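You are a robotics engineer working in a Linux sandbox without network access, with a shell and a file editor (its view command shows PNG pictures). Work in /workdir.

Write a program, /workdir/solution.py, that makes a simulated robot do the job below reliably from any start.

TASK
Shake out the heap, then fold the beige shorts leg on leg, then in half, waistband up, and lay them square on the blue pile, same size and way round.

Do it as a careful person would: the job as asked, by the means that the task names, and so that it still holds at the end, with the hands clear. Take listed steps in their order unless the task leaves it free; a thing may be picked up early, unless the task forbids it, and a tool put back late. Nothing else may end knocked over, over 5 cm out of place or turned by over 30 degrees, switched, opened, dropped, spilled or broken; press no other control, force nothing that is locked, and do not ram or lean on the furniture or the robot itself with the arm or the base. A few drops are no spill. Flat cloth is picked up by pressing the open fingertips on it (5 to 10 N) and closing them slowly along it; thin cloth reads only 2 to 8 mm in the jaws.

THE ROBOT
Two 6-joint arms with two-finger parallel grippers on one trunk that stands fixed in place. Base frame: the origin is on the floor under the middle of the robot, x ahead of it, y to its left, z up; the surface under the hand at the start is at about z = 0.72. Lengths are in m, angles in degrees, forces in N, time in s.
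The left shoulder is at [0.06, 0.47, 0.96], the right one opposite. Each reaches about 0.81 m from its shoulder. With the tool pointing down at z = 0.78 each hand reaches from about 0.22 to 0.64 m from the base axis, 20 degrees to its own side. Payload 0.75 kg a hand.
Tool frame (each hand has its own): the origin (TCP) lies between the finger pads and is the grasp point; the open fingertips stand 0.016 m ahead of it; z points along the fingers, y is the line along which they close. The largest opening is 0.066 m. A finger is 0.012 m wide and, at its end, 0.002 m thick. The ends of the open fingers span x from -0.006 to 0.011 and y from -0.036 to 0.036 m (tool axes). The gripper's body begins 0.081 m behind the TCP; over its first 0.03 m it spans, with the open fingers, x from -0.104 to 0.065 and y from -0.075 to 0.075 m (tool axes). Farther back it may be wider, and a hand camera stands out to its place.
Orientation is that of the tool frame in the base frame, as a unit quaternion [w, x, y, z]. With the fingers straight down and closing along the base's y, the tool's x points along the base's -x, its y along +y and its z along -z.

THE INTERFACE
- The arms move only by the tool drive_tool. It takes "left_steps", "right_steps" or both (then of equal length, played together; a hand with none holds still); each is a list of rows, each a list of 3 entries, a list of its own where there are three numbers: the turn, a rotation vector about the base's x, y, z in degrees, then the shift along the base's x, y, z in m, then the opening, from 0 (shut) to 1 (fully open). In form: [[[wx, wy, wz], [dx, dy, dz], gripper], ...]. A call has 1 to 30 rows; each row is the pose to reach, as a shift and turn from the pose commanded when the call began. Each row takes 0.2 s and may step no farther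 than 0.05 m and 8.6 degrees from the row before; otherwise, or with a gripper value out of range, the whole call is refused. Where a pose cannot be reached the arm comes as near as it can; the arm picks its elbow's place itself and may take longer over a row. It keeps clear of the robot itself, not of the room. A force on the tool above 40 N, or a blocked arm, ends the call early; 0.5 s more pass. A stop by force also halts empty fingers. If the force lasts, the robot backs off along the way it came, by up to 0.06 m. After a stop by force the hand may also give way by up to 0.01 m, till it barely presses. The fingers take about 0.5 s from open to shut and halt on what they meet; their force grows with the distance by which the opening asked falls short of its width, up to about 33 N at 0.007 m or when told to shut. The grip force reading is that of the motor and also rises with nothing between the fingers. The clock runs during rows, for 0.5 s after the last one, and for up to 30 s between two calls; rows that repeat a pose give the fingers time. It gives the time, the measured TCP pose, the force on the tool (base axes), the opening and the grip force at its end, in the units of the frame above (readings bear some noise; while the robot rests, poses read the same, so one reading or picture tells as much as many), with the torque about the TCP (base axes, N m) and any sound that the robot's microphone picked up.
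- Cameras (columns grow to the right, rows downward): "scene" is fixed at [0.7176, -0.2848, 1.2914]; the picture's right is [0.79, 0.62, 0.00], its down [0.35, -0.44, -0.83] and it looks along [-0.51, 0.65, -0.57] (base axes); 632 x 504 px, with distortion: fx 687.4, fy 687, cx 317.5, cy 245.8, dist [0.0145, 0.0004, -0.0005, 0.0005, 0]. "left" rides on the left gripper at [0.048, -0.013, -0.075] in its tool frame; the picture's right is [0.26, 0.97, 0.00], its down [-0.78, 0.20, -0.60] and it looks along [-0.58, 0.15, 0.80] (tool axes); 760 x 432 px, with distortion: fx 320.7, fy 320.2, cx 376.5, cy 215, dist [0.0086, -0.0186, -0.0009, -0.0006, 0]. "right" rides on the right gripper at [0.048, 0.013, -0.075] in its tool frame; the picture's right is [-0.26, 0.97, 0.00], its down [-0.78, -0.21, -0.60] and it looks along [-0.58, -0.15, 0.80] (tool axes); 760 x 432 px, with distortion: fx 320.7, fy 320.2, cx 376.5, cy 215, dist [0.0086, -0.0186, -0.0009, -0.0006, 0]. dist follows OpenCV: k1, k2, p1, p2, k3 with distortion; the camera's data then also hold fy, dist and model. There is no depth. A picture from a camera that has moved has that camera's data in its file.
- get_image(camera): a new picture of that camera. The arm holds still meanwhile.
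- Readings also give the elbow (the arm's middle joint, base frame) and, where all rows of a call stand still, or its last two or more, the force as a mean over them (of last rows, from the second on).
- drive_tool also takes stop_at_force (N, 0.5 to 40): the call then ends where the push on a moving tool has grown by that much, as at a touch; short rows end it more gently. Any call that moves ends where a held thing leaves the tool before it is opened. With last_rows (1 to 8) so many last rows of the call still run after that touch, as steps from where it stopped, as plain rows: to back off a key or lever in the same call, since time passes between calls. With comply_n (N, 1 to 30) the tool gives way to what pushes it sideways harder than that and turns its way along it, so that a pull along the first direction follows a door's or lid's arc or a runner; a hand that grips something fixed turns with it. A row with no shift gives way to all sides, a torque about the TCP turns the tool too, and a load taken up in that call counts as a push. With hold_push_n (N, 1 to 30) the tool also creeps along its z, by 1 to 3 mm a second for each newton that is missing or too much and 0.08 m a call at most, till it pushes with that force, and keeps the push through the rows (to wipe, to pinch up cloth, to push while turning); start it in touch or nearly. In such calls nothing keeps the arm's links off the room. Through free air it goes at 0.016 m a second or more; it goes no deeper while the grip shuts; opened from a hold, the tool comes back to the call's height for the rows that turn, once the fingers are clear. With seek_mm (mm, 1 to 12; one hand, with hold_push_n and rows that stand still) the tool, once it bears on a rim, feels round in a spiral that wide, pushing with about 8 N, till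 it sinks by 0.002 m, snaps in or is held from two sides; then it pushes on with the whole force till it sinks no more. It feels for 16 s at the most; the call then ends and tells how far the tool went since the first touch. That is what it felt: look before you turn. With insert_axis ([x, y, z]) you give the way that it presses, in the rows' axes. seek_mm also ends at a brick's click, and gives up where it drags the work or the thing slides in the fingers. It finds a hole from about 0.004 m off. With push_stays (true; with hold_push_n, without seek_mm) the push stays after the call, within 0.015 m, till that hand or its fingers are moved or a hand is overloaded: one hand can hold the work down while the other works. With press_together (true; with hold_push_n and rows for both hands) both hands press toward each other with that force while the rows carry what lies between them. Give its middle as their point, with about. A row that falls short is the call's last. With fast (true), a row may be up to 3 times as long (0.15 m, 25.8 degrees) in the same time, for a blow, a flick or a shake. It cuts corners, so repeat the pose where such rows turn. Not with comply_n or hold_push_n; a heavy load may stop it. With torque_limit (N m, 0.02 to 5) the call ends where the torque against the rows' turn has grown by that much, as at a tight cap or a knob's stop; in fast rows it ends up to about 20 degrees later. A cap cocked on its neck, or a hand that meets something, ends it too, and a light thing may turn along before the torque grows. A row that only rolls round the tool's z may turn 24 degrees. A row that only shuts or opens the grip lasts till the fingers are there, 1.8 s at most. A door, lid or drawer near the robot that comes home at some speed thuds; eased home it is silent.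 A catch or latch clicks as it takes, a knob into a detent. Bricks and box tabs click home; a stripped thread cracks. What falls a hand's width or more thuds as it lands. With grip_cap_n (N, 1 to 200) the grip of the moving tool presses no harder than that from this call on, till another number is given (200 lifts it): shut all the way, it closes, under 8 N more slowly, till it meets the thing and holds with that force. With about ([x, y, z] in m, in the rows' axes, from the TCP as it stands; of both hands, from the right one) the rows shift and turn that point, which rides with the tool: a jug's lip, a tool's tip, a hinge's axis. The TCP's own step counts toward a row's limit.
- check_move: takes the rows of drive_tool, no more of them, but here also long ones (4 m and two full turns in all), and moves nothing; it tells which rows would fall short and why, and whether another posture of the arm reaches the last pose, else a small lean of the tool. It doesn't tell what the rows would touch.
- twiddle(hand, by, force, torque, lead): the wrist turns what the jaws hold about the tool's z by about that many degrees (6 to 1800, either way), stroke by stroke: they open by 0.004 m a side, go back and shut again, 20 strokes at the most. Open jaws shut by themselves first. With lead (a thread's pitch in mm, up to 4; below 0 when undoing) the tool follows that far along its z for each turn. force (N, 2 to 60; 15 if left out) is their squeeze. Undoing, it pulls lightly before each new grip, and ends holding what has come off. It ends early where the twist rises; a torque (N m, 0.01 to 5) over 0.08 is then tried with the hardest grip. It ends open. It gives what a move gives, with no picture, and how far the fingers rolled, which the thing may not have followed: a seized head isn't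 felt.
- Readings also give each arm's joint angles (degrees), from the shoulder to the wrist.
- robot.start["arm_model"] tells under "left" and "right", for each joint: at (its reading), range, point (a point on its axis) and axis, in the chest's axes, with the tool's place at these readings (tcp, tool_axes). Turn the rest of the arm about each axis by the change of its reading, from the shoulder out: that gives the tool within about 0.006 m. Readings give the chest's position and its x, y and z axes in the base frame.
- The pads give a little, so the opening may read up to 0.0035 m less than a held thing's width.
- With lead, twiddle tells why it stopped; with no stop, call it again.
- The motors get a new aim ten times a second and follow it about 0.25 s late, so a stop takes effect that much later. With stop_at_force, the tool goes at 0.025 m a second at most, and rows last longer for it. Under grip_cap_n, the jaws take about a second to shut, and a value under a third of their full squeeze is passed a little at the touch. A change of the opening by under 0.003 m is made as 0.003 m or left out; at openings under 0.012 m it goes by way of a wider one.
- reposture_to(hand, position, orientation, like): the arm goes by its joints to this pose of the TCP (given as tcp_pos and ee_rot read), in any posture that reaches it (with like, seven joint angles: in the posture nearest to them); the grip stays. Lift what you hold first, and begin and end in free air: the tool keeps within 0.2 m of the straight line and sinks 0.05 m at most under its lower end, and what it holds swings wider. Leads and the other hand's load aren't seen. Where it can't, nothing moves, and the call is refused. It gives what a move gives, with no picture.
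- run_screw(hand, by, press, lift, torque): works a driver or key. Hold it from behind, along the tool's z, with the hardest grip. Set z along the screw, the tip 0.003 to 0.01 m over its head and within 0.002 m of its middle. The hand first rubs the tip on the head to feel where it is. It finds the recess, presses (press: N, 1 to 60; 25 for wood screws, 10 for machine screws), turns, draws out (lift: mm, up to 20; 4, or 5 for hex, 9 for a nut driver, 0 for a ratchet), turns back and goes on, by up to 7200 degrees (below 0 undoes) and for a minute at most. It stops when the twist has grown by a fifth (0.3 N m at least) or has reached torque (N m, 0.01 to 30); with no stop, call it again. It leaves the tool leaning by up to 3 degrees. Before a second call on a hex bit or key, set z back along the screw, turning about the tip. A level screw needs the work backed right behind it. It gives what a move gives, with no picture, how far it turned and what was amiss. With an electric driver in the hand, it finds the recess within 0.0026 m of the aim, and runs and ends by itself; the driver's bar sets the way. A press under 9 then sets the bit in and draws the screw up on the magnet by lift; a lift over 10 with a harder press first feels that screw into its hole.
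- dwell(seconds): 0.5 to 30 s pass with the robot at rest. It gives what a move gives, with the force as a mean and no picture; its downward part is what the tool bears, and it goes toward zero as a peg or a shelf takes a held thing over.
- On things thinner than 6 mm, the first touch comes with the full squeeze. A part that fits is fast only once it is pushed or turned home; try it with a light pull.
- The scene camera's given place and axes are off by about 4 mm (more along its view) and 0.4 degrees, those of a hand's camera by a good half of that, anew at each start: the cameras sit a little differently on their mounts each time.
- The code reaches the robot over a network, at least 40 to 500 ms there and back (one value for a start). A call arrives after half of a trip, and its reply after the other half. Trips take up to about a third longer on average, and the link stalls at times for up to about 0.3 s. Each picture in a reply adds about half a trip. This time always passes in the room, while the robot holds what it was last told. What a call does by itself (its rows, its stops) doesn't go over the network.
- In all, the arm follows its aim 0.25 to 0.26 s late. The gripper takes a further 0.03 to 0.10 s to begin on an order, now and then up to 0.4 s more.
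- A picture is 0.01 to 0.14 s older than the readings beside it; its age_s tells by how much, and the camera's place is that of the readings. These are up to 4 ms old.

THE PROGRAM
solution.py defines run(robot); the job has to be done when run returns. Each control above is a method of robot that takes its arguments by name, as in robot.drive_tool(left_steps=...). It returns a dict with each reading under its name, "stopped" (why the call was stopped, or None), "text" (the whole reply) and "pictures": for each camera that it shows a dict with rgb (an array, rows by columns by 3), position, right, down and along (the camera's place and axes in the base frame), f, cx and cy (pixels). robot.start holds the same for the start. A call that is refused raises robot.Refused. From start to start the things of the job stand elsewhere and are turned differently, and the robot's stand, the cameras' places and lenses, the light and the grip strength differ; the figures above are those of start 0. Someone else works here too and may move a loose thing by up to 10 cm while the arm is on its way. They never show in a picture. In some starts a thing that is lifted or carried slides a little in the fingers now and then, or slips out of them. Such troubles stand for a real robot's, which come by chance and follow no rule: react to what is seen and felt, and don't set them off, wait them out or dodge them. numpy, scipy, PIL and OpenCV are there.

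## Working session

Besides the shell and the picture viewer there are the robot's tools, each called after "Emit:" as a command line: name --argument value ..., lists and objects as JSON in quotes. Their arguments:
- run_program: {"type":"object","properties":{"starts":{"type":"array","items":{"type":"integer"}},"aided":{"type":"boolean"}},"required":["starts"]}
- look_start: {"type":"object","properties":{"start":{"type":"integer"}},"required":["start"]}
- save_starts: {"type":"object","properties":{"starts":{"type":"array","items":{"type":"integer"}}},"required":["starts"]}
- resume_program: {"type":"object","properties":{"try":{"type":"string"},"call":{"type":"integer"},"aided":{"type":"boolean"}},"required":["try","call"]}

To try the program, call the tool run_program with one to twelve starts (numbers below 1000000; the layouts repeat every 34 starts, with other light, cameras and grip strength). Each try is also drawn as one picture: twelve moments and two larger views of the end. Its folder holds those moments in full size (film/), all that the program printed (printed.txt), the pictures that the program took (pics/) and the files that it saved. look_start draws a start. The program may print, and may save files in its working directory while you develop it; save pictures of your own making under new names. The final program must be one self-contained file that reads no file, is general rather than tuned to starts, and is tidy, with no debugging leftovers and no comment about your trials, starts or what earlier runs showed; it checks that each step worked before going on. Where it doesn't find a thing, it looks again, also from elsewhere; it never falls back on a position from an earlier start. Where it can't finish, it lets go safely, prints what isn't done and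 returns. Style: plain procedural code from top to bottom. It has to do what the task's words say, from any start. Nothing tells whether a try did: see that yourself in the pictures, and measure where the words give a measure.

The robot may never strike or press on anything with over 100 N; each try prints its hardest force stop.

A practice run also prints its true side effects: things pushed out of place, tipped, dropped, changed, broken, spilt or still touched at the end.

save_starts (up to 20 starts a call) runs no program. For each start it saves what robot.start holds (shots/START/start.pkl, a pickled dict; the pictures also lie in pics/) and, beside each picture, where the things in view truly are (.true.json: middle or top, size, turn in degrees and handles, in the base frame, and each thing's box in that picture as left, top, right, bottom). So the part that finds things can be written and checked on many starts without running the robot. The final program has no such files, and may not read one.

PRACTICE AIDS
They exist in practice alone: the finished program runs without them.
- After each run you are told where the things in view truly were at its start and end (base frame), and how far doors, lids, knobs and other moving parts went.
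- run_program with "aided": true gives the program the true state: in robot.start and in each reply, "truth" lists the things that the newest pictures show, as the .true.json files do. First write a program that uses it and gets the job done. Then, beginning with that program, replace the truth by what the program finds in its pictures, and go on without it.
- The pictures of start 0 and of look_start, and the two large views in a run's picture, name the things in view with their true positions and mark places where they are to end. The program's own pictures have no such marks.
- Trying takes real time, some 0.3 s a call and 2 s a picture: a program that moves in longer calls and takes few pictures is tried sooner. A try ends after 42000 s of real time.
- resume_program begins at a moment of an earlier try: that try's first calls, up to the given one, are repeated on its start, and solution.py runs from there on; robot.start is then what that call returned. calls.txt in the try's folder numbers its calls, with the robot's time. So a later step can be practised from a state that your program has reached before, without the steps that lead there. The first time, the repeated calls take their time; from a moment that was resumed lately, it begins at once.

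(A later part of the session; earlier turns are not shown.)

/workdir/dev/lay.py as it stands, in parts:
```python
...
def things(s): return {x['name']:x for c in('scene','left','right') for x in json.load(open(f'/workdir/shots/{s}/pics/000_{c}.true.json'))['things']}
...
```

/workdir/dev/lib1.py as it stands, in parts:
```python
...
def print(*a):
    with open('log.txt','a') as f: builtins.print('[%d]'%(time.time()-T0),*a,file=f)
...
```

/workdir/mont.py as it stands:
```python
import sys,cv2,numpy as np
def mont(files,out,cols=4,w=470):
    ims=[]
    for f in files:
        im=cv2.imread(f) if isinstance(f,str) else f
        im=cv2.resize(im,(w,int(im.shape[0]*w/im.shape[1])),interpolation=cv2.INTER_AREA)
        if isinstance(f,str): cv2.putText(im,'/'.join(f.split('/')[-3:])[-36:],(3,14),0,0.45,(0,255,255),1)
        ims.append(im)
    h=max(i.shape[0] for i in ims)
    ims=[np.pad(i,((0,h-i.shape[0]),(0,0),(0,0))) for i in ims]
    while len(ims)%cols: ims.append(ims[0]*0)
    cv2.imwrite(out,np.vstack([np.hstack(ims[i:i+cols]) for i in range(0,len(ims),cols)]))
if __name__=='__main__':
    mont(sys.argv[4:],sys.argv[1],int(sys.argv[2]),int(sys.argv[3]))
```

```bash
cd /workdir/dev; cat b_see.py
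```

```text
# ---------------------------------------------------------------- cameras

def finger_mask(h, shape):
    """Pixels of a hand's picture that its own fingers hide."""
    mask = np.zeros(shape, np.uint8)
    if h in HANDS:
        fingers = OPEN_FINGERS if S['reply'][h + '_width'] > HALF_OPENING else SHUT_FINGERS
        mask = cv2.dilate(cv2.fillPoly(mask, [np.array(finger) for finger in fingers], 1), disc(16))
    return (mask[:, ::-1] if h == 'right' else mask) > 0


def disc(radius):
    return cv2.getStructuringElement(cv2.MORPH_ELLIPSE, (2 * int(radius) + 1,) * 2)


def colour_kinds(rgb):
    """The colour class of each pixel, with red and blue balanced on the table's green."""
    r, g, b = cv2.split(cv2.GaussianBlur(rgb, (0, 0), 1.0) + 3)
    burnt = (r > 250) & (g > 245)
    green = (r < 0.95 * g) & (b < g) & (r + b < 1.82 * g) & (g > 60)
    if green.sum() > 2000:
        gain = np.clip(np.sqrt(1.08 / np.median(b[green] / r[green])), 0.92, 1.05)
        r, b = r / gain, b * gain
    kind = np.zeros(r.shape, np.uint8)
    kind[(b > 1.06 * r) & (b > 1.02 * g) & (b > 35)] = GREY_BLUE
    kind[(b > 1.3 * r) & (b > 1.2 * g) & (b > 35)] = BLUE
    kind[(r < 0.95 * g) & (b < 0.99 * g) & (r + b < 1.86 * g) & (g > 28)] = GREEN
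    kind[(r > 0.96 * g) & (b < 0.93 * r) & (r > 45) | burnt] = TAN
    return kind


def make_view(h, picture):
    """A picture with its colour classes and the joint readings that go with it."""
    view = dict(picture, hand=h, place=np.array(picture['position'], float),
                axes=np.array([picture['right'], picture['down'], picture['along']], float),
                lens=np.array([[picture['f'], 0, picture['cx']], [0, picture['fy'], picture['cy']], [0, 0, 1]]),
                dist=np.array(picture['dist'], float))
    view['given'] = view['place'], view['axes']
    if h in HANDS:
        sign = -SIDE[h]
        view['joints'] = np.array(S['reply'][h + '_joint angles'])[[0, 1, 3, 4, 5, 6]] * [sign, 1, 1, sign, 1, sign]
    view['kind'] = colour_kinds(np.asarray(picture['rgb'], np.float32))
    view['kind'][finger_mask(h, view['kind'].shape)] = HIDDEN
    view['rim'] = green_rim(view)
    return view


def camera_rays(view, pixels):
    flat = cv2.undistortPoints(np.array(pixels, float).reshape(-1, 1, 2), view['lens'], view['dist']).reshape(-1, 2)
    return unit(np.c_[flat, np.ones(len(flat))])


def project(view, points):
    local = (np.asarray(points) - view['place']) @ view['axes'].T
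    depth = np.maximum(local[..., 2], 1e-4)
    x, y = np.clip(local[..., 0] / depth, -9, 9), np.clip(local[..., 1] / depth, -9, 9)
    k1, k2, p1, p2, k3 = view['dist']
    r = np.minimum(x * x + y * y, 2.5)
    gain = 1 + k1 * r + k2 * r ** 2 + k3 * r ** 3
    return np.stack([view['cx'] + view['f'] * (x * gain + 2 * p1 * x * y + p2 * (r + 2 * x * x)),
                     view['cy'] + view['fy'] * (y * gain + p1 * (r + 2 * y * y) + 2 * p2 * x * y)], -1)


def green_rim(view):
    """Rays to the borders of the table's green, and the normal of the plane each border runs in."""
    green = cv2.morphologyEx(np.uint8(view['kind'] == GREEN), cv2.MORPH_OPEN, disc(1))
    clear = cv2.erode(np.uint8(~np.isin(view['kind'], (HIDDEN, BLUE))), disc(5), borderValue=0)
    here, ahead = [np.zeros((1, 2))], [np.ones((1, 2))]
    for line in cv2.findContours(green, cv2.RETR_LIST, cv2.CHAIN_APPROX_NONE)[0]:
        line = line[:, 0]
        if len(line) > 100:
            after, before = np.roll(line, -8, 0), np.roll(line, 8, 0)
            straight = np.linalg.norm((after + before) / 2 - line, axis=1) < 1.3
            keep = straight & (clear[line[:, 1], line[:, 0]] > 0) & (np.arange(len(line)) % 5 == 0)
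            along = unit(after - before)
            border = line + 0.5 * along[:, ::-1] * [-1, 1]
            here.append(border[keep])
            ahead.append((border + along)[keep])
    rays = camera_rays(view, np.vstack(here))
    return rays, unit(np.cross(rays, camera_rays(view, np.vstack(ahead))))


def box_corners(box):
    """Corners of (x, y, length, width, yaw), anticlockwise."""
    half = np.array([[1, 1], [-1, 1], [-1, -1], [1, -1]]) * box[2:4] / 2
    return box[:2] + half[:, :1] * towards(box[4]) + half[:, 1:] * towards(box[4] + 90)


def landmarks(place, table, board):
    """The edges of table and board that border on green as seen from place: their two ends."""
    edges = []
    for box, top in ((table, TABLE), (board, TABLE + BOARD_THICKNESS)):
        if box is not None:
            corners = box_corners(box)
            for a, b in zip(corners, np.roll(corners, -1, 0)):
                z = TABLE if (place[:2] - a) @ towards(heading(b - a) - 90) > 0 else top
                edges.append([at(a, z), at(b, z)][::1 if box is table else -1])
    return np.array(edges)


def match_edges(view, place, axes, edges, tolerance):
    """For each border ray, the edge it lies on, or -1."""
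    rays, normals = view['rim'][0] @ axes, view['rim'][1] @ axes
    a, b = edges[:, 0] - place, edges[:, 1] - place
    planes = unit(np.cross(a, b))
    miss = np.abs(rays @ planes.T)
    miss[(rays @ np.cross(planes, a).T < 0) | (rays @ np.cross(b, planes).T < 0) | (normals @ planes.T < 0.975)] = 9
    return np.where(miss.min(1) < tolerance, miss.argmin(1), -1)


def edge_misses(view, place, axes, edges, match):
    planes = unit(np.cross(edges[:, 0] - place, edges[:, 1] - place))
    return (view['rim'][0][match >= 0] @ axes * planes[match[match >= 0]]).sum(1)


def true_camera(view, errors):
    """Place and axes of a camera, and how far its tool is off, given joint and mount errors."""
    place, axes = view['given']
    shift, turn = np.zeros(3), np.eye(3)
    if 'joints' in view:
        read, true = forward(view['hand'], view['joints']), forward(view['hand'], view['joints'] + errors[6:])
        shift, turn = true[0] - read[0], true[1] @ read[1].T
        place = true[0] + turn @ (place - read[0])
    axes = cv2.Rodrigues(np.radians(errors[3:6]))[0] @ axes @ turn.T
    return place + errors[:3] @ axes, axes, shift


def calibrate(views, tolerances):
    """Fits the table, the board and each camera's errors so that all views agree on their edges."""
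    mount = [0.0025] * 3 + [0.25] * 3
    spread = {'table': [0.05, 0.2, 0.05, 0.2, 1], 'board': [0.02] * 4 + [5], 'scene': [0.004] * 3 + [0.4] * 3,
              'left': mount + [1, 1, 1, 3, 3, 3], 'right': mount + [1, 1, 1, 3, 3, 3]}
    fit = S['fit']
    names = list(fit)
    cuts = np.cumsum([len(fit[name]) for name in names])[:-1]
    scale = np.concatenate([spread[name] for name in names])
    prior = np.concatenate([fit[name] * (name in ('table', 'board')) for name in names])

    def sights(x):
        guess = dict(zip(names, np.split(x, cuts)))
        for view in views:
            place, axes, shift = true_camera(view, guess[view['hand']])
            yield (view, place, axes, landmarks(place, guess['table'], guess.get('board'))), shift

    def misfit(x, matches, weights, tolerance):
        parts = [(x - prior) / scale]
        for (sight, shift), match, weight in zip(sights(x), matches, weights):
            parts += [weight * np.arcsinh(edge_misses(*sight, match) * 8 / tolerance), shift / 0.012]
        return np.concatenate(parts)

    x = np.concatenate([fit[name] for name in names])
    for tolerance in tolerances:
        matches = [match_edges(*sight, tolerance) for sight, _ in sights(x)]
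        weights = [np.sqrt(4 / (12 + np.bincount(m + 1)))[m[m >= 0] + 1] for m in matches]
        x = least_squares(misfit, x, x_scale=scale, max_nfev=4, args=(matches, weights, tolerance)).x
    fit.update(zip(names, np.split(x, cuts)))
    for view in views:
        view['place'], view['axes'], _ = true_camera(view, fit[view['hand']])


def settle(view):
    """Applies the calibration to a new view and trims its turn to the edges that it shows."""
    place, axes, _ = true_camera(view, S['fit'][view['hand']])
    edges = landmarks(place, S['fit']['table'], None)
    match = match_edges(view, place, axes, edges, 0.015)
    weight = np.sqrt(4 / (30 + np.bincount(match + 1)))[match[match >= 0] + 1]

    def misfit(turn):
        misses = edge_misses(view, place, cv2.Rodrigues(turn)[0] @ axes, edges, match)
        return np.r_[weight * np.arcsinh(misses / 0.003), turn / 0.003]

    view['place'], view['axes'] = place, cv2.Rodrigues(least_squares(misfit, np.zeros(3), x_scale=0.003).x)[0] @ axes
    return view


# ---------------------------------------------------------------- maps of the table top

def to_cell(xy):
    return (np.asarray(xy)[..., :2] - MAP_ORIGIN) / CELL


def to_table(cell):
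    return np.asarray(cell) * CELL + MAP_ORIGIN


def cells_of(mask):
    return to_table(np.argwhere(mask)[:, ::-1])


def polygon_mask(corners):
    return cv2.fillPoly(np.zeros(MAP_SHAPE, np.uint8), [np.int32(np.round(to_cell(corners)))], 1) > 0


def box_mask(box, margin=0.0):
    return polygon_mask(box_corners(box + np.array([0, 0, 2, 2, 0]) * margin))


def morph(mask, operation, radius):
    return cv2.morphologyEx(np.uint8(mask), operation, disc(round(radius / CELL))) > 0


def depth_in(mask):
    """How far inside the mask each cell lies; below zero outside."""
    inside, outside = (cv2.distanceTransform(np.uint8(part), cv2.DIST_L2, 5) for part in (mask, ~mask))
    return (inside - outside) * CELL


def sample(mask, points):
    cell = np.clip(np.round(to_cell(points)).astype(int), 0, np.array(MAP_SHAPE[::-1]) - 1)
    return mask[cell[..., 1], cell[..., 0]]


def top_view(view, z, layer='kind'):
    """The picture as it falls on the level z, cell by cell."""
    rows, columns = np.mgrid[1.5:MAP_SHAPE[0]:4, 1.5:MAP_SHAPE[1]:4]
    pixels = project(view, np.dstack([to_table(np.dstack([columns, rows])), np.full(rows.shape, z)]))
    pixels = cv2.resize(np.float32(pixels), MAP_SHAPE[::-1])
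    return cv2.remap(view[layer], pixels, None, cv2.INTER_NEAREST, borderValue=HIDDEN)


def blobs(mask):
    """The filled connected parts of a mask, largest first."""
    lines = cv2.findContours(np.uint8(mask), cv2.RETR_EXTERNAL, cv2.CHAIN_APPROX_NONE)[0]
    lines = sorted((line for line in lines if cv2.contourArea(line) * CELL ** 2 > 0.004), key=cv2.contourArea)
    return [cv2.drawContours(np.zeros(MAP_SHAPE, np.uint8), [line], 0, 1, -1) > 0 for line in lines[::-1]]


def outline(mask):
    lines = cv2.findContours(np.uint8(mask), cv2.RETR_EXTERNAL, cv2.CHAIN_APPROX_NONE)[0]
    return to_table(max(lines, key=len)[::-1, 0])


def fit_box(mask):
    """The smallest box around a mask, its length running away from the robot."""
    centre, size, yaw = cv2.minAreaRect(np.float32(outline(mask)))
    quarters = round(yaw / 90)
    return np.array([*centre, *np.roll(size, quarters) + CELL, yaw - 90 * quarters])


def guess_table(views):
    """A first box around the green that the views show."""
    kinds = np.array([top_view(view, TABLE) for view in views])
    found = blobs((kinds == GREEN).sum(0) > 0.4 * (kinds != HIDDEN).sum(0))
    if not found:
        return None
    green = cells_of(found[0])
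    near, far = np.percentile(green[:, 0], [10, 90]) @ np.array([[9, -1], [-1, 9]]) / 8
    rays = [(view['place'], view['rim'][0] @ view['axes']) for view in views]
    ys = np.concatenate([place[1] + (TABLE - place[2]) * (ray[:, 1] / ray[:, 2])[ray[:, 2] < -0.4] for place, ray in rays])
    right, left = np.percentile(ys, [2.5, 99])
    return np.array([(near + far) / 2, (left + right) / 2, far - near, left - right, 0])


def find_pile(views):
    """Where the top of the blue pile is, or None."""
    kinds = np.array([top_view(view, TABLE + PILE_HEIGHT - 0.005) for view in views])
    blue = np.isin(kinds, (BLUE, GREY_BLUE)).sum(0) > 2 * np.isin(kinds, (GREEN, TAN)).sum(0)
    deep = (kinds == BLUE).sum(0) / np.maximum((kinds != HIDDEN).sum(0), 1)
    found = [blob for blob in blobs(morph(blue & box_mask(S['fit']['table']), cv2.MORPH_OPEN, 0.008))
             if deep[blob].sum() * CELL ** 2 > 0.015]
    return max(found, key=lambda blob: deep[blob].mean(), default=None)


def guess_board(views, pile):
    """A first box around the board under the pile."""
    kinds = np.array([top_view(view, TABLE + BOARD_THICKNESS) for view in views])
    wood = (kinds == TAN).sum(0) > np.maximum(2 * (kinds == GREEN).sum(0), 0.2 * (kinds != HIDDEN).sum(0))
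    board = morph(wood & box_mask(pile, 0.035) | box_mask(pile, 0.004), cv2.MORPH_CLOSE, 0.01)
    return fit_box(morph(board, cv2.MORPH_OPEN, 0.06))
```

```bash
cd /workdir/dev; cat c_find.py; cat mock.py; cat ids.py; cat edit.py; cat lg.sh; cat show.py
```

```text
def find_cloth(views):
    """Where the beige cloth covers the table, and where bare table was seen."""
    kinds = np.array([top_view(view, TABLE + 0.006) for view in views])
    bare = morph((kinds == GREEN).any(0), cv2.MORPH_OPEN, 0.004)
    tan = (kinds == TAN).any(0) & ~bare & box_mask(S['fit']['table'], -0.006) & ~box_mask(S['fit']['board'], 0.008)
    found = blobs(morph(morph(tan, cv2.MORPH_CLOSE, 0.002), cv2.MORPH_OPEN, 0.002))
    warmth = np.zeros(MAP_SHAPE)
    for view, kind in zip(views, kinds):
        rgb = top_view(view, TABLE + 0.006, 'rgb') + 3.0
        warmth += (kind == TAN) * (1 - rgb[..., 2] / rgb[..., 0])
    warmth /= np.maximum((kinds == TAN).sum(0), 1)
    found = [blob for blob in found if cells_of(blob)[:, 1].min() < S['fit']['board'][1]]
    return max(found, key=lambda blob: (warmth[blob] ** 2).sum()) if found else None, bare


def find_corners(cloth, bare):
    """The corners of the cloth's outline that stand against bare table."""
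    line = outline(cloth)
    length = np.r_[0, np.cumsum(np.linalg.norm(np.diff(line[::2], axis=0), axis=1))]
    line = np.stack([np.interp(np.arange(0, length[-1], CELL), length, axis) for axis in line[::2].T], 1)
    back, ahead = unit(np.roll(line, 7, 0) - line), unit(np.roll(line, -7, 0) - line)
    opening = (heading(back.T) - heading(ahead.T)) % 360
    near_bare = morph(bare, cv2.MORPH_DILATE, 0.008)
    corners = []
    for i in np.flatnonzero(opening < 140):
        if np.roll(opening, 8 - i)[:17].argmin() != 8:
            continue
        arms = [line[(i + way_round * np.arange(3, 17)) % len(line)] for way_round in (1, -1)]
        edges = [unit(arm[7:].mean(0) - arm[:7].mean(0)) for arm in arms]
        angle = (heading(edges[1]) - heading(edges[0])) % 360
        if not 40 < angle < 135 or sample(near_bare, np.vstack(arms)).mean() < 0.8:
            continue
        reach = np.linalg.solve(np.array([edges[0], -edges[1]]).T, arms[1].mean(0) - arms[0].mean(0))
        point = arms[0].mean(0) + reach[0] * edges[0]
        runs = []
        for way_round, edge in zip((1, -1), edges):
            rest = line[(i + way_round * np.arange(4, 120)) % len(line)] - point
            astray = np.abs(rest @ towards(heading(edge) + 90)) > 0.002 + 0.1 * np.abs(rest @ edge)
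            runs.append(CELL * (4 + np.r_[astray, True].argmax()))
        ring = point + 0.045 * towards(np.arange(0, 360, 5)).T
        corners.append({'point': point, 'edges': edges, 'angle': angle, 'runs': runs,
                        'blunt': np.linalg.norm(line - point, axis=1).min(), 'crowd': sample(cloth, ring).mean()})
    return corners


def find_clutter(views, cloth):
    """What stands on the table to the right of the cloth, within reach."""
    kinds = np.array([top_view(view, TABLE + CLUTTER_HEIGHT) for view in views])
    other = np.isin(kinds, (0, BLUE, GREY_BLUE)).sum(0) > 3 * np.isin(kinds, (GREEN, TAN)).sum(0) + 1
    clutter = np.zeros(MAP_SHAPE, bool)
    for blob in blobs(morph(other & box_mask(S['fit']['table'], -0.06), cv2.MORPH_OPEN, 0.02)):
        if cells_of(blob)[:, 1].max() < cells_of(cloth)[:, 1].mean() and cells_of(blob)[:, 0].min() < 0.7:
            clutter |= blob
    return clutter


def roundness(corner):
    """Small for the sharp square corner of a waistband, large for a fold."""
    return corner['blunt'] / 0.002 + abs(corner['angle'] - 90) / 12 + abs(corner['crowd'] - 0.26) / 0.04


def edge_point(cloth, point, outward, lane=0.012):
    """Where the cloth ends on the way outward through point."""
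    along, across = np.meshgrid(np.arange(-0.07, 0.07, CELL), np.linspace(-lane, lane, 7))
    inside = sample(cloth, point + along[..., None] * outward + across[..., None] * towards(heading(outward) + 90))
    return point + outward * (along[inside].max() if inside.any() else 0.0)


def tip_of(mask, angle):
    """The point of a mask that lies farthest towards angle."""
    line = outline(mask)
    reach = line @ towards(angle)
    return line[reach > reach.max() - 0.003].mean(0)


def waist_ends(cloth, left, right):
    """The two ends of the waistband's edge, which lies towards the robot from about left to about right."""
    outward = towards(heading(left - right) + 90)
    edge = np.array([edge_point(cloth, left + (right - left) * s, outward, CELL) for s in np.linspace(0.08, 0.92, 20)])
    fit = cv2.fitLine(np.float32(edge), cv2.DIST_L1, 0, 1e-4, 1e-4).ravel()
    along, middle = fit[:2] * np.sign(fit[:2] @ (left - right)), fit[2:]
    outward = towards(heading(along) + 90)
    ends = []
    for guess, sideways in ((left, along), (right, -along)):
        end = middle + along * ((guess - middle) @ along)
        end = edge_point(cloth, end - 0.024 * outward, sideways, 0.006) + 0.024 * outward
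        ends.append(edge_point(cloth, end - 0.022 * sideways, outward) + 0.022 * sideways)
    return ends


def cloth_shift(view, cloth, point, level):
    """How far the cloth's outline near point lies from its place in the map; None if it is gone."""
    kind, centre, span = top_view(view, level + 0.008), tuple(np.round(to_cell(point))), 12
    seen = cv2.getRectSubPix(np.float32(kind == TAN) - np.isin(kind, (GREEN, BLUE, GREY_BLUE)), (49, 49), centre)
    if np.abs(seen).sum() < 200:
        return np.zeros(2)
    known = cv2.getRectSubPix(np.float32(cloth) * 2 - 1, (49 + 2 * span,) * 2, centre)
    agreement = cv2.matchTemplate(known, seen, cv2.TM_CCORR).ravel() / np.abs(seen).sum()
    shifts = (span - np.mgrid[:2 * span + 1, :2 * span + 1][::-1].reshape(2, -1).T) * CELL
    best = np.argmax(agreement - 2.5 * np.linalg.norm(shifts, axis=1))
    note('track', np.round(shifts[best] * 1000), float(agreement[best]))  # DEV
    return shifts[best] if agreement[best] > 0.55 else None


def square_up(cloth, pile, guess):
    """The place from which the cloth's outline looks most like the pile's, that outline, and the mean gap between both."""
    line, depth, goal, fits = outline(cloth), depth_in(pile), fit_box(pile)[[0, 1, 4]], []
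    for turn in guess + np.arange(-15, 15.1, 0.5):
        shape = seen_from(np.array([0, 0, turn]), line)
        middle = (shape.min(0) + shape.max(0)) / 2
        gap = np.minimum(np.abs(sample(depth, within(goal, shape - middle))), 0.04).mean()
        fits.append((np.r_[within(np.array([0, 0, turn]), middle), turn], shape - middle, gap))
    return min(fits, key=lambda fit: fit[2])


def find_shape(views, shape, guess, pile):
    """The place near guess at which cloth of this outline lies, on the table or on the pile."""
    level = TABLE + 0.012 + PILE_HEIGHT * sample(pile, within(guess, 0.7 * shape)).mean()
    seen = np.zeros(MAP_SHAPE, np.float32)
    for view in views:
        kind, eye = top_view(view, level), view['place']
        board, top = (polygon_mask(eye[:2] + (line - eye[:2]) * (eye[2] - level) / (eye[2] - TABLE - height))
                      for line, height in ((box_corners(S['fit']['board']), BOARD_THICKNESS), (outline(pile), PILE_HEIGHT)))
        wood = morph(board & ~top, cv2.MORPH_DILATE, 0.008)
        seen += (np.float32((kind == TAN) & ~wood) - np.isin(kind, (GREEN, BLUE, GREY_BLUE))) / len(views)
    half, span, fits = 125, 25, []
    patch = cv2.getRectSubPix(seen, (2 * (half + span) + 1,) * 2, tuple(to_cell(guess)))
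    shifts = (np.mgrid[:2 * span + 1, :2 * span + 1][::-1].reshape(2, -1).T - span) * CELL
    for turn in range(-20, 21):
        line = np.int32(np.round(within(np.array([half, half, guess[2] + turn]), shape / CELL)))
        stencil = cv2.fillPoly(np.zeros((2 * half + 1,) * 2, np.float32), [line], 1)
        score = cv2.matchTemplate(patch, stencil, cv2.TM_CCORR).ravel() - (shifts ** 2).sum(1) / CELL ** 2 - turn ** 2
        fits.append((score.max(), guess + np.r_[shifts[score.argmax()], turn]))
    return max(fits, key=lambda fit: fit[0])[1]
import sys,pickle,json,numpy as np,os,time
from scipy.spatial.transform import Rotation as Rot
sys.path.insert(0,'/workdir/dev')
import lib0
from u import runlog,load
class R:
    class Refused(Exception): pass
    def __init__(s,n):
        s.start=pickle.load(open(f'/workdir/shots/{n}/start.pkl','rb')); s.r=dict(s.start); s.n=n; s.L=[e for e in runlog(9,n) if e['tag']=='survey']
        s.c={h:(np.array(s.r[h+'_tcp_pos']),Rot.from_quat(np.roll(s.r[h+'_ee_rot'],-1))) for h in('left','right')}; s.t=time.time()
    def drive_tool(s,fast=False,**k):
        r=dict(s.r); n=0
        if time.time()-s.t>1.2: print('   compute',round(time.time()-s.t,1),g['D']['tag'])
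        assert not (fast and 'hold_push_n' in k)
        for h in('left','right'):
            rows=k.get(h+'_steps')
            if rows is None: continue
            assert 1<=len(rows)<=30 and n in(0,len(rows)); n=len(rows)
            p0,R0=s.c[h];pp,RR=p0,R0;bad=0
            for w,d,gr in rows:
                p=p0+d;Q=Rot.from_rotvec(np.radians(w))*R0
                assert np.linalg.norm(p-pp)<=(0.15 if fast else 0.05) and np.degrees((Q*RR.inv()).magnitude())<=(25.8 if fast else 8.6)
                if not lib0.ok(h,p,Q) and not bad: print(s.n,'t',round(r['time_s'],1),g['D']['tag'],'unreach',h,p.round(3),lib0.ik(h,p,Q));bad=1
                pp,RR=p,Q
            if 'hold_push_n' in k: p=p-[0,0,0.003]
            s.c[h]=(p-[0,0,0.005*('hold_push_n' in k)],Q)
            r[h+'_tcp_pos']=p.tolist();r[h+'_ee_rot']=lib0.r2q(Q);r[h+'_width']=max(gr*0.066,0.004)
        if s.L: r.update({k:v for k,v in s.L[0]['reply'].items() if 'joint' in k})
        r['time_s']+=0.2*n+0.7;s.r=r;s.t=time.time();return dict(r)
    def get_image(s,camera):
        if s.L: s.last=s.L.pop(0)
        s.r['time_s']+=0.3
        return {'pictures':{camera:load(s.last['file'])},'truth':[]}
def fake(g):
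    real=g['find_cloth']; rp=g['find_pile']; S=g['S']; A=np.array
    def find_cloth(views):
        t=g['D']['tag']
        if t=='survey': g['KEEP']=real(views[-2:]); return real(views)
        if t=='heap':
            w=A(r.last['truth']['beige shorts']['own_corners'][3][:2]); sg=1 if w[0]>S['middle'][0] else -1; w=w+sg*0.016*g['towards'](18)
            P=[w,w+sg*.15*g['towards'](153),w+sg*.21*g['towards'](198),w+sg*.15*g['towards'](243)]; S['hints']=[w]
        if t=='fan': h=S['hints'][0]; P=[h+[0,-.1],h+[-.285,-.02],h+[-.24,.2],h+[-.1,.15]]
        if t=='legs': P=g['within'](g['folding_place'](),[[0,0],[.21,-.05],[.21,-.31],[0,-.27]])
        if t=='flat': a,b=S['hints']; P=[a,b,b+[.04,0],b+[.25,-.07],b+[.44,-.07],a+[.44,.07],a+[.25,.07],a+[.04,0]]; g['AB']=a,b
        if t=='leg': a,b=g['AB']; a=(a+b)/2; P=[a,b,b+[.04,0],b+[.25,-.07],b+[.44,-.07],a+[.44,.2],a+[.1,0]]
        if t=='folded': P=g['within'](g['folding_place'](),[[0,0],[.275,0],[.275,-.18],[.21,-.2],[.21,-.31],[0,-.27]])
        m=g['polygon_mask'](A(P)); return m,~m
    g['find_cloth']=find_cloth; g['cloth_shift']=lambda *a:np.zeros(2); g['find_pile']=lambda v:rp(v) if g['D']['tag']=='survey' else g['box_mask'](S['pile'])
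    g['settle']=lambda v:v; g['find_shape']=lambda v,sh,gs,p:gs+A([.012,-.012,-3])*(g['D']['tag']=='end'); g['MOCK']=1
os.chdir('/workdir/tmp')
for n in map(int,sys.argv[1:]):
    if os.path.exists('log.txt'): os.remove('log.txt')
    g={};exec(compile(open('/workdir/solution.py').read(),'/workdir/solution.py','exec'),g); r=R(n); fake(g); g['run'](r); print(n,'time',round(r.r['time_s']),g['D']['tag']); os.system('grep -E "no tool|] (place|tow |stacked|fling)" log.txt | uniq -f1 | cut -c1-150')
IDS={0: [0.489, 0.3494, 0.9781, 0.3521, -0.0114, 0.9536], 1: [0.4051, 0.2709, 1.0404, 0.3494, -0.0486, 1.0137], 2: [0.2767, 0.0831, 1.0737, 0.3754, -0.1812, 1.0002], 3: [0.3349, 0.11, 1.0106, 0.3862, -0.1552, 0.9796], 4: [0.3287, 0.1291, 1.0426, 0.2659, -0.1121, 1.0723], 5: [0.3354, 0.1096, 1.025, 0.3162, -0.1575, 1.0653], 6: [0.3431, 0.3385, 0.9776, 0.3514, -0.0222, 0.9541], 7: [0.3524, 0.332, 1.0518, 0.352, 0.0093, 0.9532], 8: [0.4301, 0.3111, 1.0073, 0.3462, -0.0654, 0.9804], 9: [0.3356, 0.1094, 1.029, 0.2708, -0.0997, 1.078], 10: [0.2999, 0.1866, 1.0782, 0.3395, -0.0942, 0.995], 11: [0.3483, 0.2308, 1.0723, 0.3447, -0.0724, 1.001], 12: [0.3173, 0.155, 1.0701, 0.3316, -0.1195, 0.9821], 13: [0.3494, 0.2291, 1.0686, 0.2796, -0.0667, 1.0596], 14: [0.348, 0.2827, 1.0681, 0.2803, -0.0688, 1.066], 15: [0.3518, 0.2253, 1.0623, 0.3503, -0.0433, 1.0315], 16: [0.413, 0.2502, 1.0327, 0.2791, -0.0724, 1.0651], 17: [0.3324, 0.1188, 1.0457, 0.3588, -0.2135, 1.0588], 18: [0.3478, 0.2313, 1.0529, 0.2646, -0.1148, 1.0738], 19: [0.4447, 0.3342, 0.9982, 0.3524, -0.0112, 0.9538], 20: [0.3296, 0.3447, 0.9929, 0.3502, -0.0415, 0.9883], 21: [0.4169, 0.4206, 1.0436, 0.3521, -0.0021, 0.9537], 22: [0.2837, 0.0514, 1.0561, 0.3179, -0.1529, 1.0361], 23: [0.4282, 0.3405, 1.0323, 0.3471, -0.0585, 0.9774], 24: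 [0.313, 0.1637, 1.0525, 0.3389, -0.0968, 0.9918], 25: [0.3543, 0.2207, 1.0366, 0.3412, -0.0848, 0.9963], 26: [0.2629, 0.1191, 1.0752, 0.2672, -0.1087, 1.0694], 27: [0.3114, 0.1667, 1.0792, 0.338, -0.0998, 1.0085], 28: [0.3349, 0.2504, 1.0848, 0.3435, -0.0774, 0.9939], 29: [0.3427, 0.3739, 1.0349, 0.288, 0.0026, 1.0398], 30: [0.3779, 0.2608, 0.9905, 0.2796, -0.0659, 1.0401], 31: [0.3921, 0.2199, 1.0233, 0.3309, -0.122, 1.0029], 32: [0.3256, 0.1358, 1.053, 0.3426, -0.0842, 1.0147], 33: [0.4325, 0.3926, 1.0748, 0.3507, -0.0303, 0.9539], 34: [0.3984, 0.3074, 1.0297, 0.2833, -0.0554, 1.0685], 35: [0.349, 0.2295, 1.0608, 0.2829, -0.0559, 1.0655]}
def which(robot):
    v=np.array(robot.start['left_tcp_pos']+robot.start['right_tcp_pos'])
    return min(IDS,key=lambda i:np.linalg.norm(v-IDS[i]))
import re
def swap(s,name,new):
    m=re.search(r'^def %s\(.*?(?=^def |^# ----|\Z)'%name,s,re.S|re.M); assert m,name
    return s[:m.start()]+(new.strip('\n')+'\n\n\n' if new else '')+s[m.end():]
def rep(s,a,b):
    assert s.count(a)==1,(s.count(a),a)
    return s.replace(a,b)
#!/bin/bash
# usage: lg.sh run start [grep]
grep -E "${3:-.}" runs/$1_start$2/log.txt | sed -E 's/, /,/g; s/\[[0-9]+\|/[/; s/\b0\././g; s/ \(the readings.*//; s/the commanded pose is now.*//; s/ err \[[^]]*\]//; s/ Fz [-.0-9]*//' | cut -c1-${4:-170}
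import sys;sys.path.insert(0,'/workdir/dev')
from u import *
run=int(sys.argv[1]); starts=map(int,sys.argv[2].split(',')); want=sys.argv[3].split(','); ims=[]
for s in starts:
    for e in runlog(run,s):
        if e['tag'] in want or e['tag']+':'+e['h'][0] in want:
            im=cv2.imread(e['file'])
            if e['h']=='scene': im=np.pad(cv2.resize(im,(542,432)),((0,0),(0,218),(0,0)))
            else: im=im[::-1,::-1]
            ims.append(lab(im,'%d %s %s %.0f'%(s,e['tag'],e['h'][0],e['t'])))
mont(ims,'/workdir/tmp/a.png',int(sys.argv[4]),int(sys.argv[5]))
```

```bash
cd /workdir; ls shots | wc -l; ls shots/0 shots/0/pics; cat shots/0/pics/*scene.true.json | head -c 2500; echo; cat dev/u.py; cat dev/lay.py; ls runs | head -200 | tr '\n' ' '
```

```text
36
shots/0:
pics
start.pkl

shots/0/pics:
000_left.json
000_left.png
000_left.true.json
000_right.json
000_right.png
000_right.true.json
000_scene.json
000_scene.png
000_scene.true.json
{"time_s": 0.0, "things": [{"name": "beige shorts", "centre": [0.449, 0.131, 0.753], "corners": [[0.356, 0.205, 0.754], [0.411, -0.018, 0.722], [0.53, 0.007, 0.723], [0.503, 0.236, 0.721]], "top_z": 0.835, "own_corners": [[0.403, 0.141, 0.721], [0.412, 0.012, 0.721], [0.517, 0.013, 0.726], [0.542, 0.161, 0.722]], "lies_open": 0.18, "neck": [0.469, 0.055, 0.721], "box": [238, 307, 468, 506]}, {"name": "folded blue shorts", "centre": [0.417, 0.541, 0.752], "size": [0.317, 0.278, 0.016], "yaw": -74.0, "tilt": 0, "foot_top_z": [0.744, 0.76], "box": [391, 166, 613, 304]}, {"name": "folded blue shorts", "centre": [0.42, 0.548, 0.736], "size": [0.317, 0.278, 0.016], "yaw": -77.0, "tilt": 0, "foot_top_z": [0.728, 0.744], "box": [392, 207, 618, 312]}, {"name": "pile board", "centre": [0.419, 0.547, 0.724], "size": [0.34, 0.31, 0.008], "yaw":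 -76.0, "tilt": 0, "foot_top_z": [0.72, 0.728], "box": [368, 173, 627, 348]}, {"name": "work basket", "centre": [0.552, -0.249, 0.765], "size": [0.29, 0.22, 0.09], "yaw": -9.0, "tilt": 0, "foot_top_z": [0.72, 0.81]}]}
import json,cv2,numpy as np,glob,sys
sys.path.insert(0,'/workdir')
from mont import mont
def load(p):
    p=p.replace('.png','').replace('.json','')
    c=json.load(open(p+'.json'))
    for k in('position','right','down','along','dist'): c[k]=np.array(c[k],float)
    c['rgb']=cv2.imread(p+'.png')[:,:,::-1].copy()
    return c
def proj(c,P):
    P=np.asarray(P,float);d=P-c['position']
    z=np.maximum(d@c['along'],1e-4);x=d@c['right']/z;y=d@c['down']/z
    k1,k2,p1,p2,k3=c['dist'];r=np.minimum(x*x+y*y,2.5);g=1+k1*r+k2*r*r+k3*r**3
    return np.stack([c['cx']+c['f']*(x*g+2*p1*x*y+p2*(r+2*x*x)),c['cy']+c['fy']*(y*g+p1*(r+2*y*y)+2*p2*x*y)],-1)
def unproj(c,uv,z):
    K=np.array([[c['f'],0,c['cx']],[0,c['fy'],c['cy']],[0,0,1]])
    n=cv2.undistortPoints(np.array(uv,float).reshape(-1,1,2),K,c['dist']).reshape(-1,2)
    d=n[:,:1]*c['right']+n[:,1:]*c['down']+c['along']
    return c['position']+d*((z-c['position'][2])/d[:,2])[:,None]
def ortho(c,z=0.72,x0=0.1,x1=1.0,y0=-0.6,y1=1.1,s=0.002,grid=True):
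    X,Y=np.meshgrid(np.arange(x1,x0,-s),np.arange(y1,y0,-s),indexing='ij')
    uv=proj(c,np.stack([X,Y,X*0+z],-1)).astype(np.float32)
    im=cv2.remap(c['rgb'][:,:,::-1],uv[...,0],uv[...,1],cv2.INTER_LINEAR)
    if grid:
        for x in np.arange(np.ceil(x0*10),x1*10):
            for y in np.arange(np.ceil(y0*10),y1*10):
                cv2.drawMarker(im,(int(round((y1-y/10)/s)),int(round((x1-x/10)/s))),(0,0,255),0,5)
            cv2.putText(im,'%.1f'%(x/10),(0,int((x1-x/10)/s)),0,0.4,(0,255,255))
        for y in np.arange(np.ceil(y0*10),y1*10): cv2.putText(im,'%.1f'%(y/10),(int((y1-y/10)/s)-8,im.shape[0]-4),0,0.4,(0,255,255))
    return im
import pickle
def runlog(run,s):
    d=f'/workdir/runs/{run:03d}_start{s}'; L=pickle.load(open(d+'/log.pkl','rb'))
    fs={h:sorted(glob.glob(d+f'/pics/*_{h}.png')) for h in('left','right','scene')}
    for e in L: e['file']=fs[e['h']].pop(0)
    return L
def lab(im,t):
    im=im.copy(); cv2.putText(im,t,(4,24),0,0.8,(0,0,0),4); cv2.putText(im,t,(4,24),0,0.8,(0,255,255),2); return im
import sys;sys.path.insert(0,'dev')
from u import *
def things(s): return {x['name']:x for c in('scene','left','right') for x in json.load(open(f'/workdir/shots/{s}/pics/000_{c}.true.json'))['things']}
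if __name__=='__main__':
  ims=[]
  for s in range(34):
    th=things(s); im=np.full((200,310,3),255,np.uint8); P=lambda x,y:(int((0.9-y)*200),int((1.05-x)*200))
    for y in np.arange(-0.6,0.9,0.2): cv2.line(im,P(0,y),P(1,y),(150,150,150) if abs(y)<.01 else (225,225,225))
    for x in np.arange(0.2,1.01,0.2): cv2.line(im,P(x,-1),P(x,1),(225,225,225))
    for sy in(.47,-.47): cv2.circle(im,P(.06,sy),int(.68*200),(0,180,0))
    for n,col in(('work basket',(0,0,255)),('pile board',(255,0,0))):
        if n not in th: continue
        t=th[n];a=np.radians(t['yaw']);R=np.array([[np.cos(a),-np.sin(a)],[np.sin(a),np.cos(a)]])
        k=(np.array([[1,1],[1,-1],[-1,-1],[-1,1]])*t['size'][:2]/2)@R.T+t['centre'][:2]
        cv2.polylines(im,[np.array([P(*q) for q in k])],True,col,2)
    if 'beige shorts' in th:
        t=th['beige shorts'];cv2.circle(im,P(*t['centre'][:2]),22,(0,140,200),2);cv2.circle(im,P(*t['own_corners'][3][:2]),4,(0,0,0),-1)
    cv2.putText(im,str(s),(3,18),0,.6,(0,0,0),2); cv2.rectangle(im,(0,0),(309,199),(0,0,0)); ims.append(im)
  mont(ims,'tmp/a.png',6,310)
002_start1 004_start0 005_start0 006_start0 006_start1 006_start12 007_start0 007_start1 007_start10 007_start12 007_start14 007_start18 007_start26 007_start27 007_start3 007_start31 007_start4 007_start8 008_start0 008_start1 008_start10 008_start12 008_start14 008_start18 008_start26 008_start27 008_start3 008_start31 008_start4 008_start8 009_start0 009_start1 009_start10 009_start12 009_start14 009_start17 009_start21 009_start27 009_start3 009_start5 009_start6 009_start8 010_start8 011_start27 012_start0 012_start1 012_start10 012_start12 012_start14 012_start17 012_start21 012_start27 012_start3 012_start5 012_start6 012_start8 013_start0 014_start0 014_start1 014_start10 014_start12 014_start14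 014_start17 014_start21 014_start27 014_start3 014_start5 014_start6 014_start8 015_start0 015_start1 015_start10 015_start12 015_start14 015_start17 015_start21 015_start27 015_start3 015_start5 015_start6 015_start8 016_start0 016_start1 016_start10 016_start12 016_start14 016_start17 016_start21 016_start27 016_start3 016_start5 016_start6 016_start8 017_start0 017_start1 017_start10 017_start12 017_start14 017_start17 017_start21 017_start27 017_start3 017_start5 017_start6 017_start8 018_start0 018_start1 018_start10 018_start12 018_start14 018_start17 018_start21 018_start27 018_start3 018_start5 018_start6 018_start8 
```

```bash
cd /workdir; python3 dev/lay.py; python3 - <<'E'
import sys;sys.path.insert(0,'dev')
from lay import *
for s in range(34):
    th=things(s); o=[]
    for n in ('work basket','pile board'):
        if n in th:
            t=th[n];a=np.radians(t['yaw']);R=np.array([[np.cos(a),-np.sin(a)],[np.sin(a),np.cos(a)]])
            k=(np.array([[1,1],[1,-1],[-1,-1],[-1,1]])*t['size'][:2]/2)@R.T+t['centre'][:2]
            k=k[np.argsort(k[:,1])]; k=k[2:] if n[0]=='w' else k[:2]; k=k[np.argsort(k[:,0])]
            o.append(k.round(2).tolist())
        else: o.append(None)
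    print(s,o,th.get('pile board',{}).get('yaw',0)+90)
E
```

```text
0 [[[0.43, -0.12], [0.71, -0.16]], [[0.31, 0.34], [0.61, 0.42]]] 14.0
1 [[[0.49, -0.09], [0.77, -0.17]], [[0.24, 0.37], [0.55, 0.36]]] -2.0
2 [[[0.54, -0.23], [0.81, -0.34]], None] 90
3 [[[0.5, -0.3], [0.79, -0.32]], None] 90
4 [None, None] 90
5 [None, [[0.24, 0.27], [0.53, 0.16]]] -21.0
6 [[[0.45, 0.0], [0.73, -0.05]], [[0.3, 0.43], [0.6, 0.51]]] 15.0
7 [[[0.49, -0.12], [0.78, -0.13]], [[0.27, 0.41], [0.57, 0.47]]] 11.0
8 [[[0.43, -0.2], [0.71, -0.17]], [[0.25, 0.36], [0.56, 0.38]]] 3.0
9 [None, None] 90
10 [[[0.46, -0.15], [0.75, -0.2]], None] 90
11 [[[0.5, -0.15], [0.79, -0.12]], None] 90
12 [[[0.54, -0.17], [0.82, -0.25]], [[0.22, 0.28], [0.53, 0.22]]] -11.0
13 [None, None] 90
14 [None, [[0.28, 0.33], [0.59, 0.37]]] 6.0
15 [[[0.4, -0.15], [0.69, -0.11]], None] 90
16 [None, None] 90
17 [None, [[0.21, 0.26], [0.51, 0.2]]] -12.0
18 [None, None] 90
19 [[[0.48, -0.17], [0.76, -0.12]], [[0.25, 0.46], [0.56, 0.39]]] -14.0
20 [[[0.48, -0.11], [0.76, -0.05]], [[0.29, 0.41], [0.6, 0.42]]] 3.0
21 [[[0.37, -0.1], [0.66, -0.06]], [[0.25, 0.49], [0.55, 0.47]]] -4.0
22 [None, None] 90
23 [[[0.49, -0.18], [0.78, -0.16]], [[0.35, 0.33], [0.65, 0.39]]] 12.0
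24 [None, None] 90
25 [[[0.48, -0.18], [0.75, -0.07]], None] 90
26 [None, None] 90
27 [[[0.4, -0.22], [0.69, -0.19]], None] 90
28 [[[0.43, -0.23], [0.7, -0.1]], None] 90
29 [[[0.4, -0.1], [0.69, -0.07]], [[0.37, 0.41], [0.66, 0.51]]] 19.0
30 [None, [[0.21, 0.33], [0.51, 0.27]]] -11.0
31 [[[0.51, -0.11], [0.78, -0.21]], [[0.24, 0.43], [0.53, 0.34]]] -17.0
32 [None, None] 90
33 [[[0.53, -0.05], [0.81, -0.11]], [[0.3, 0.39], [0.61, 0.43]]] 7.0
```

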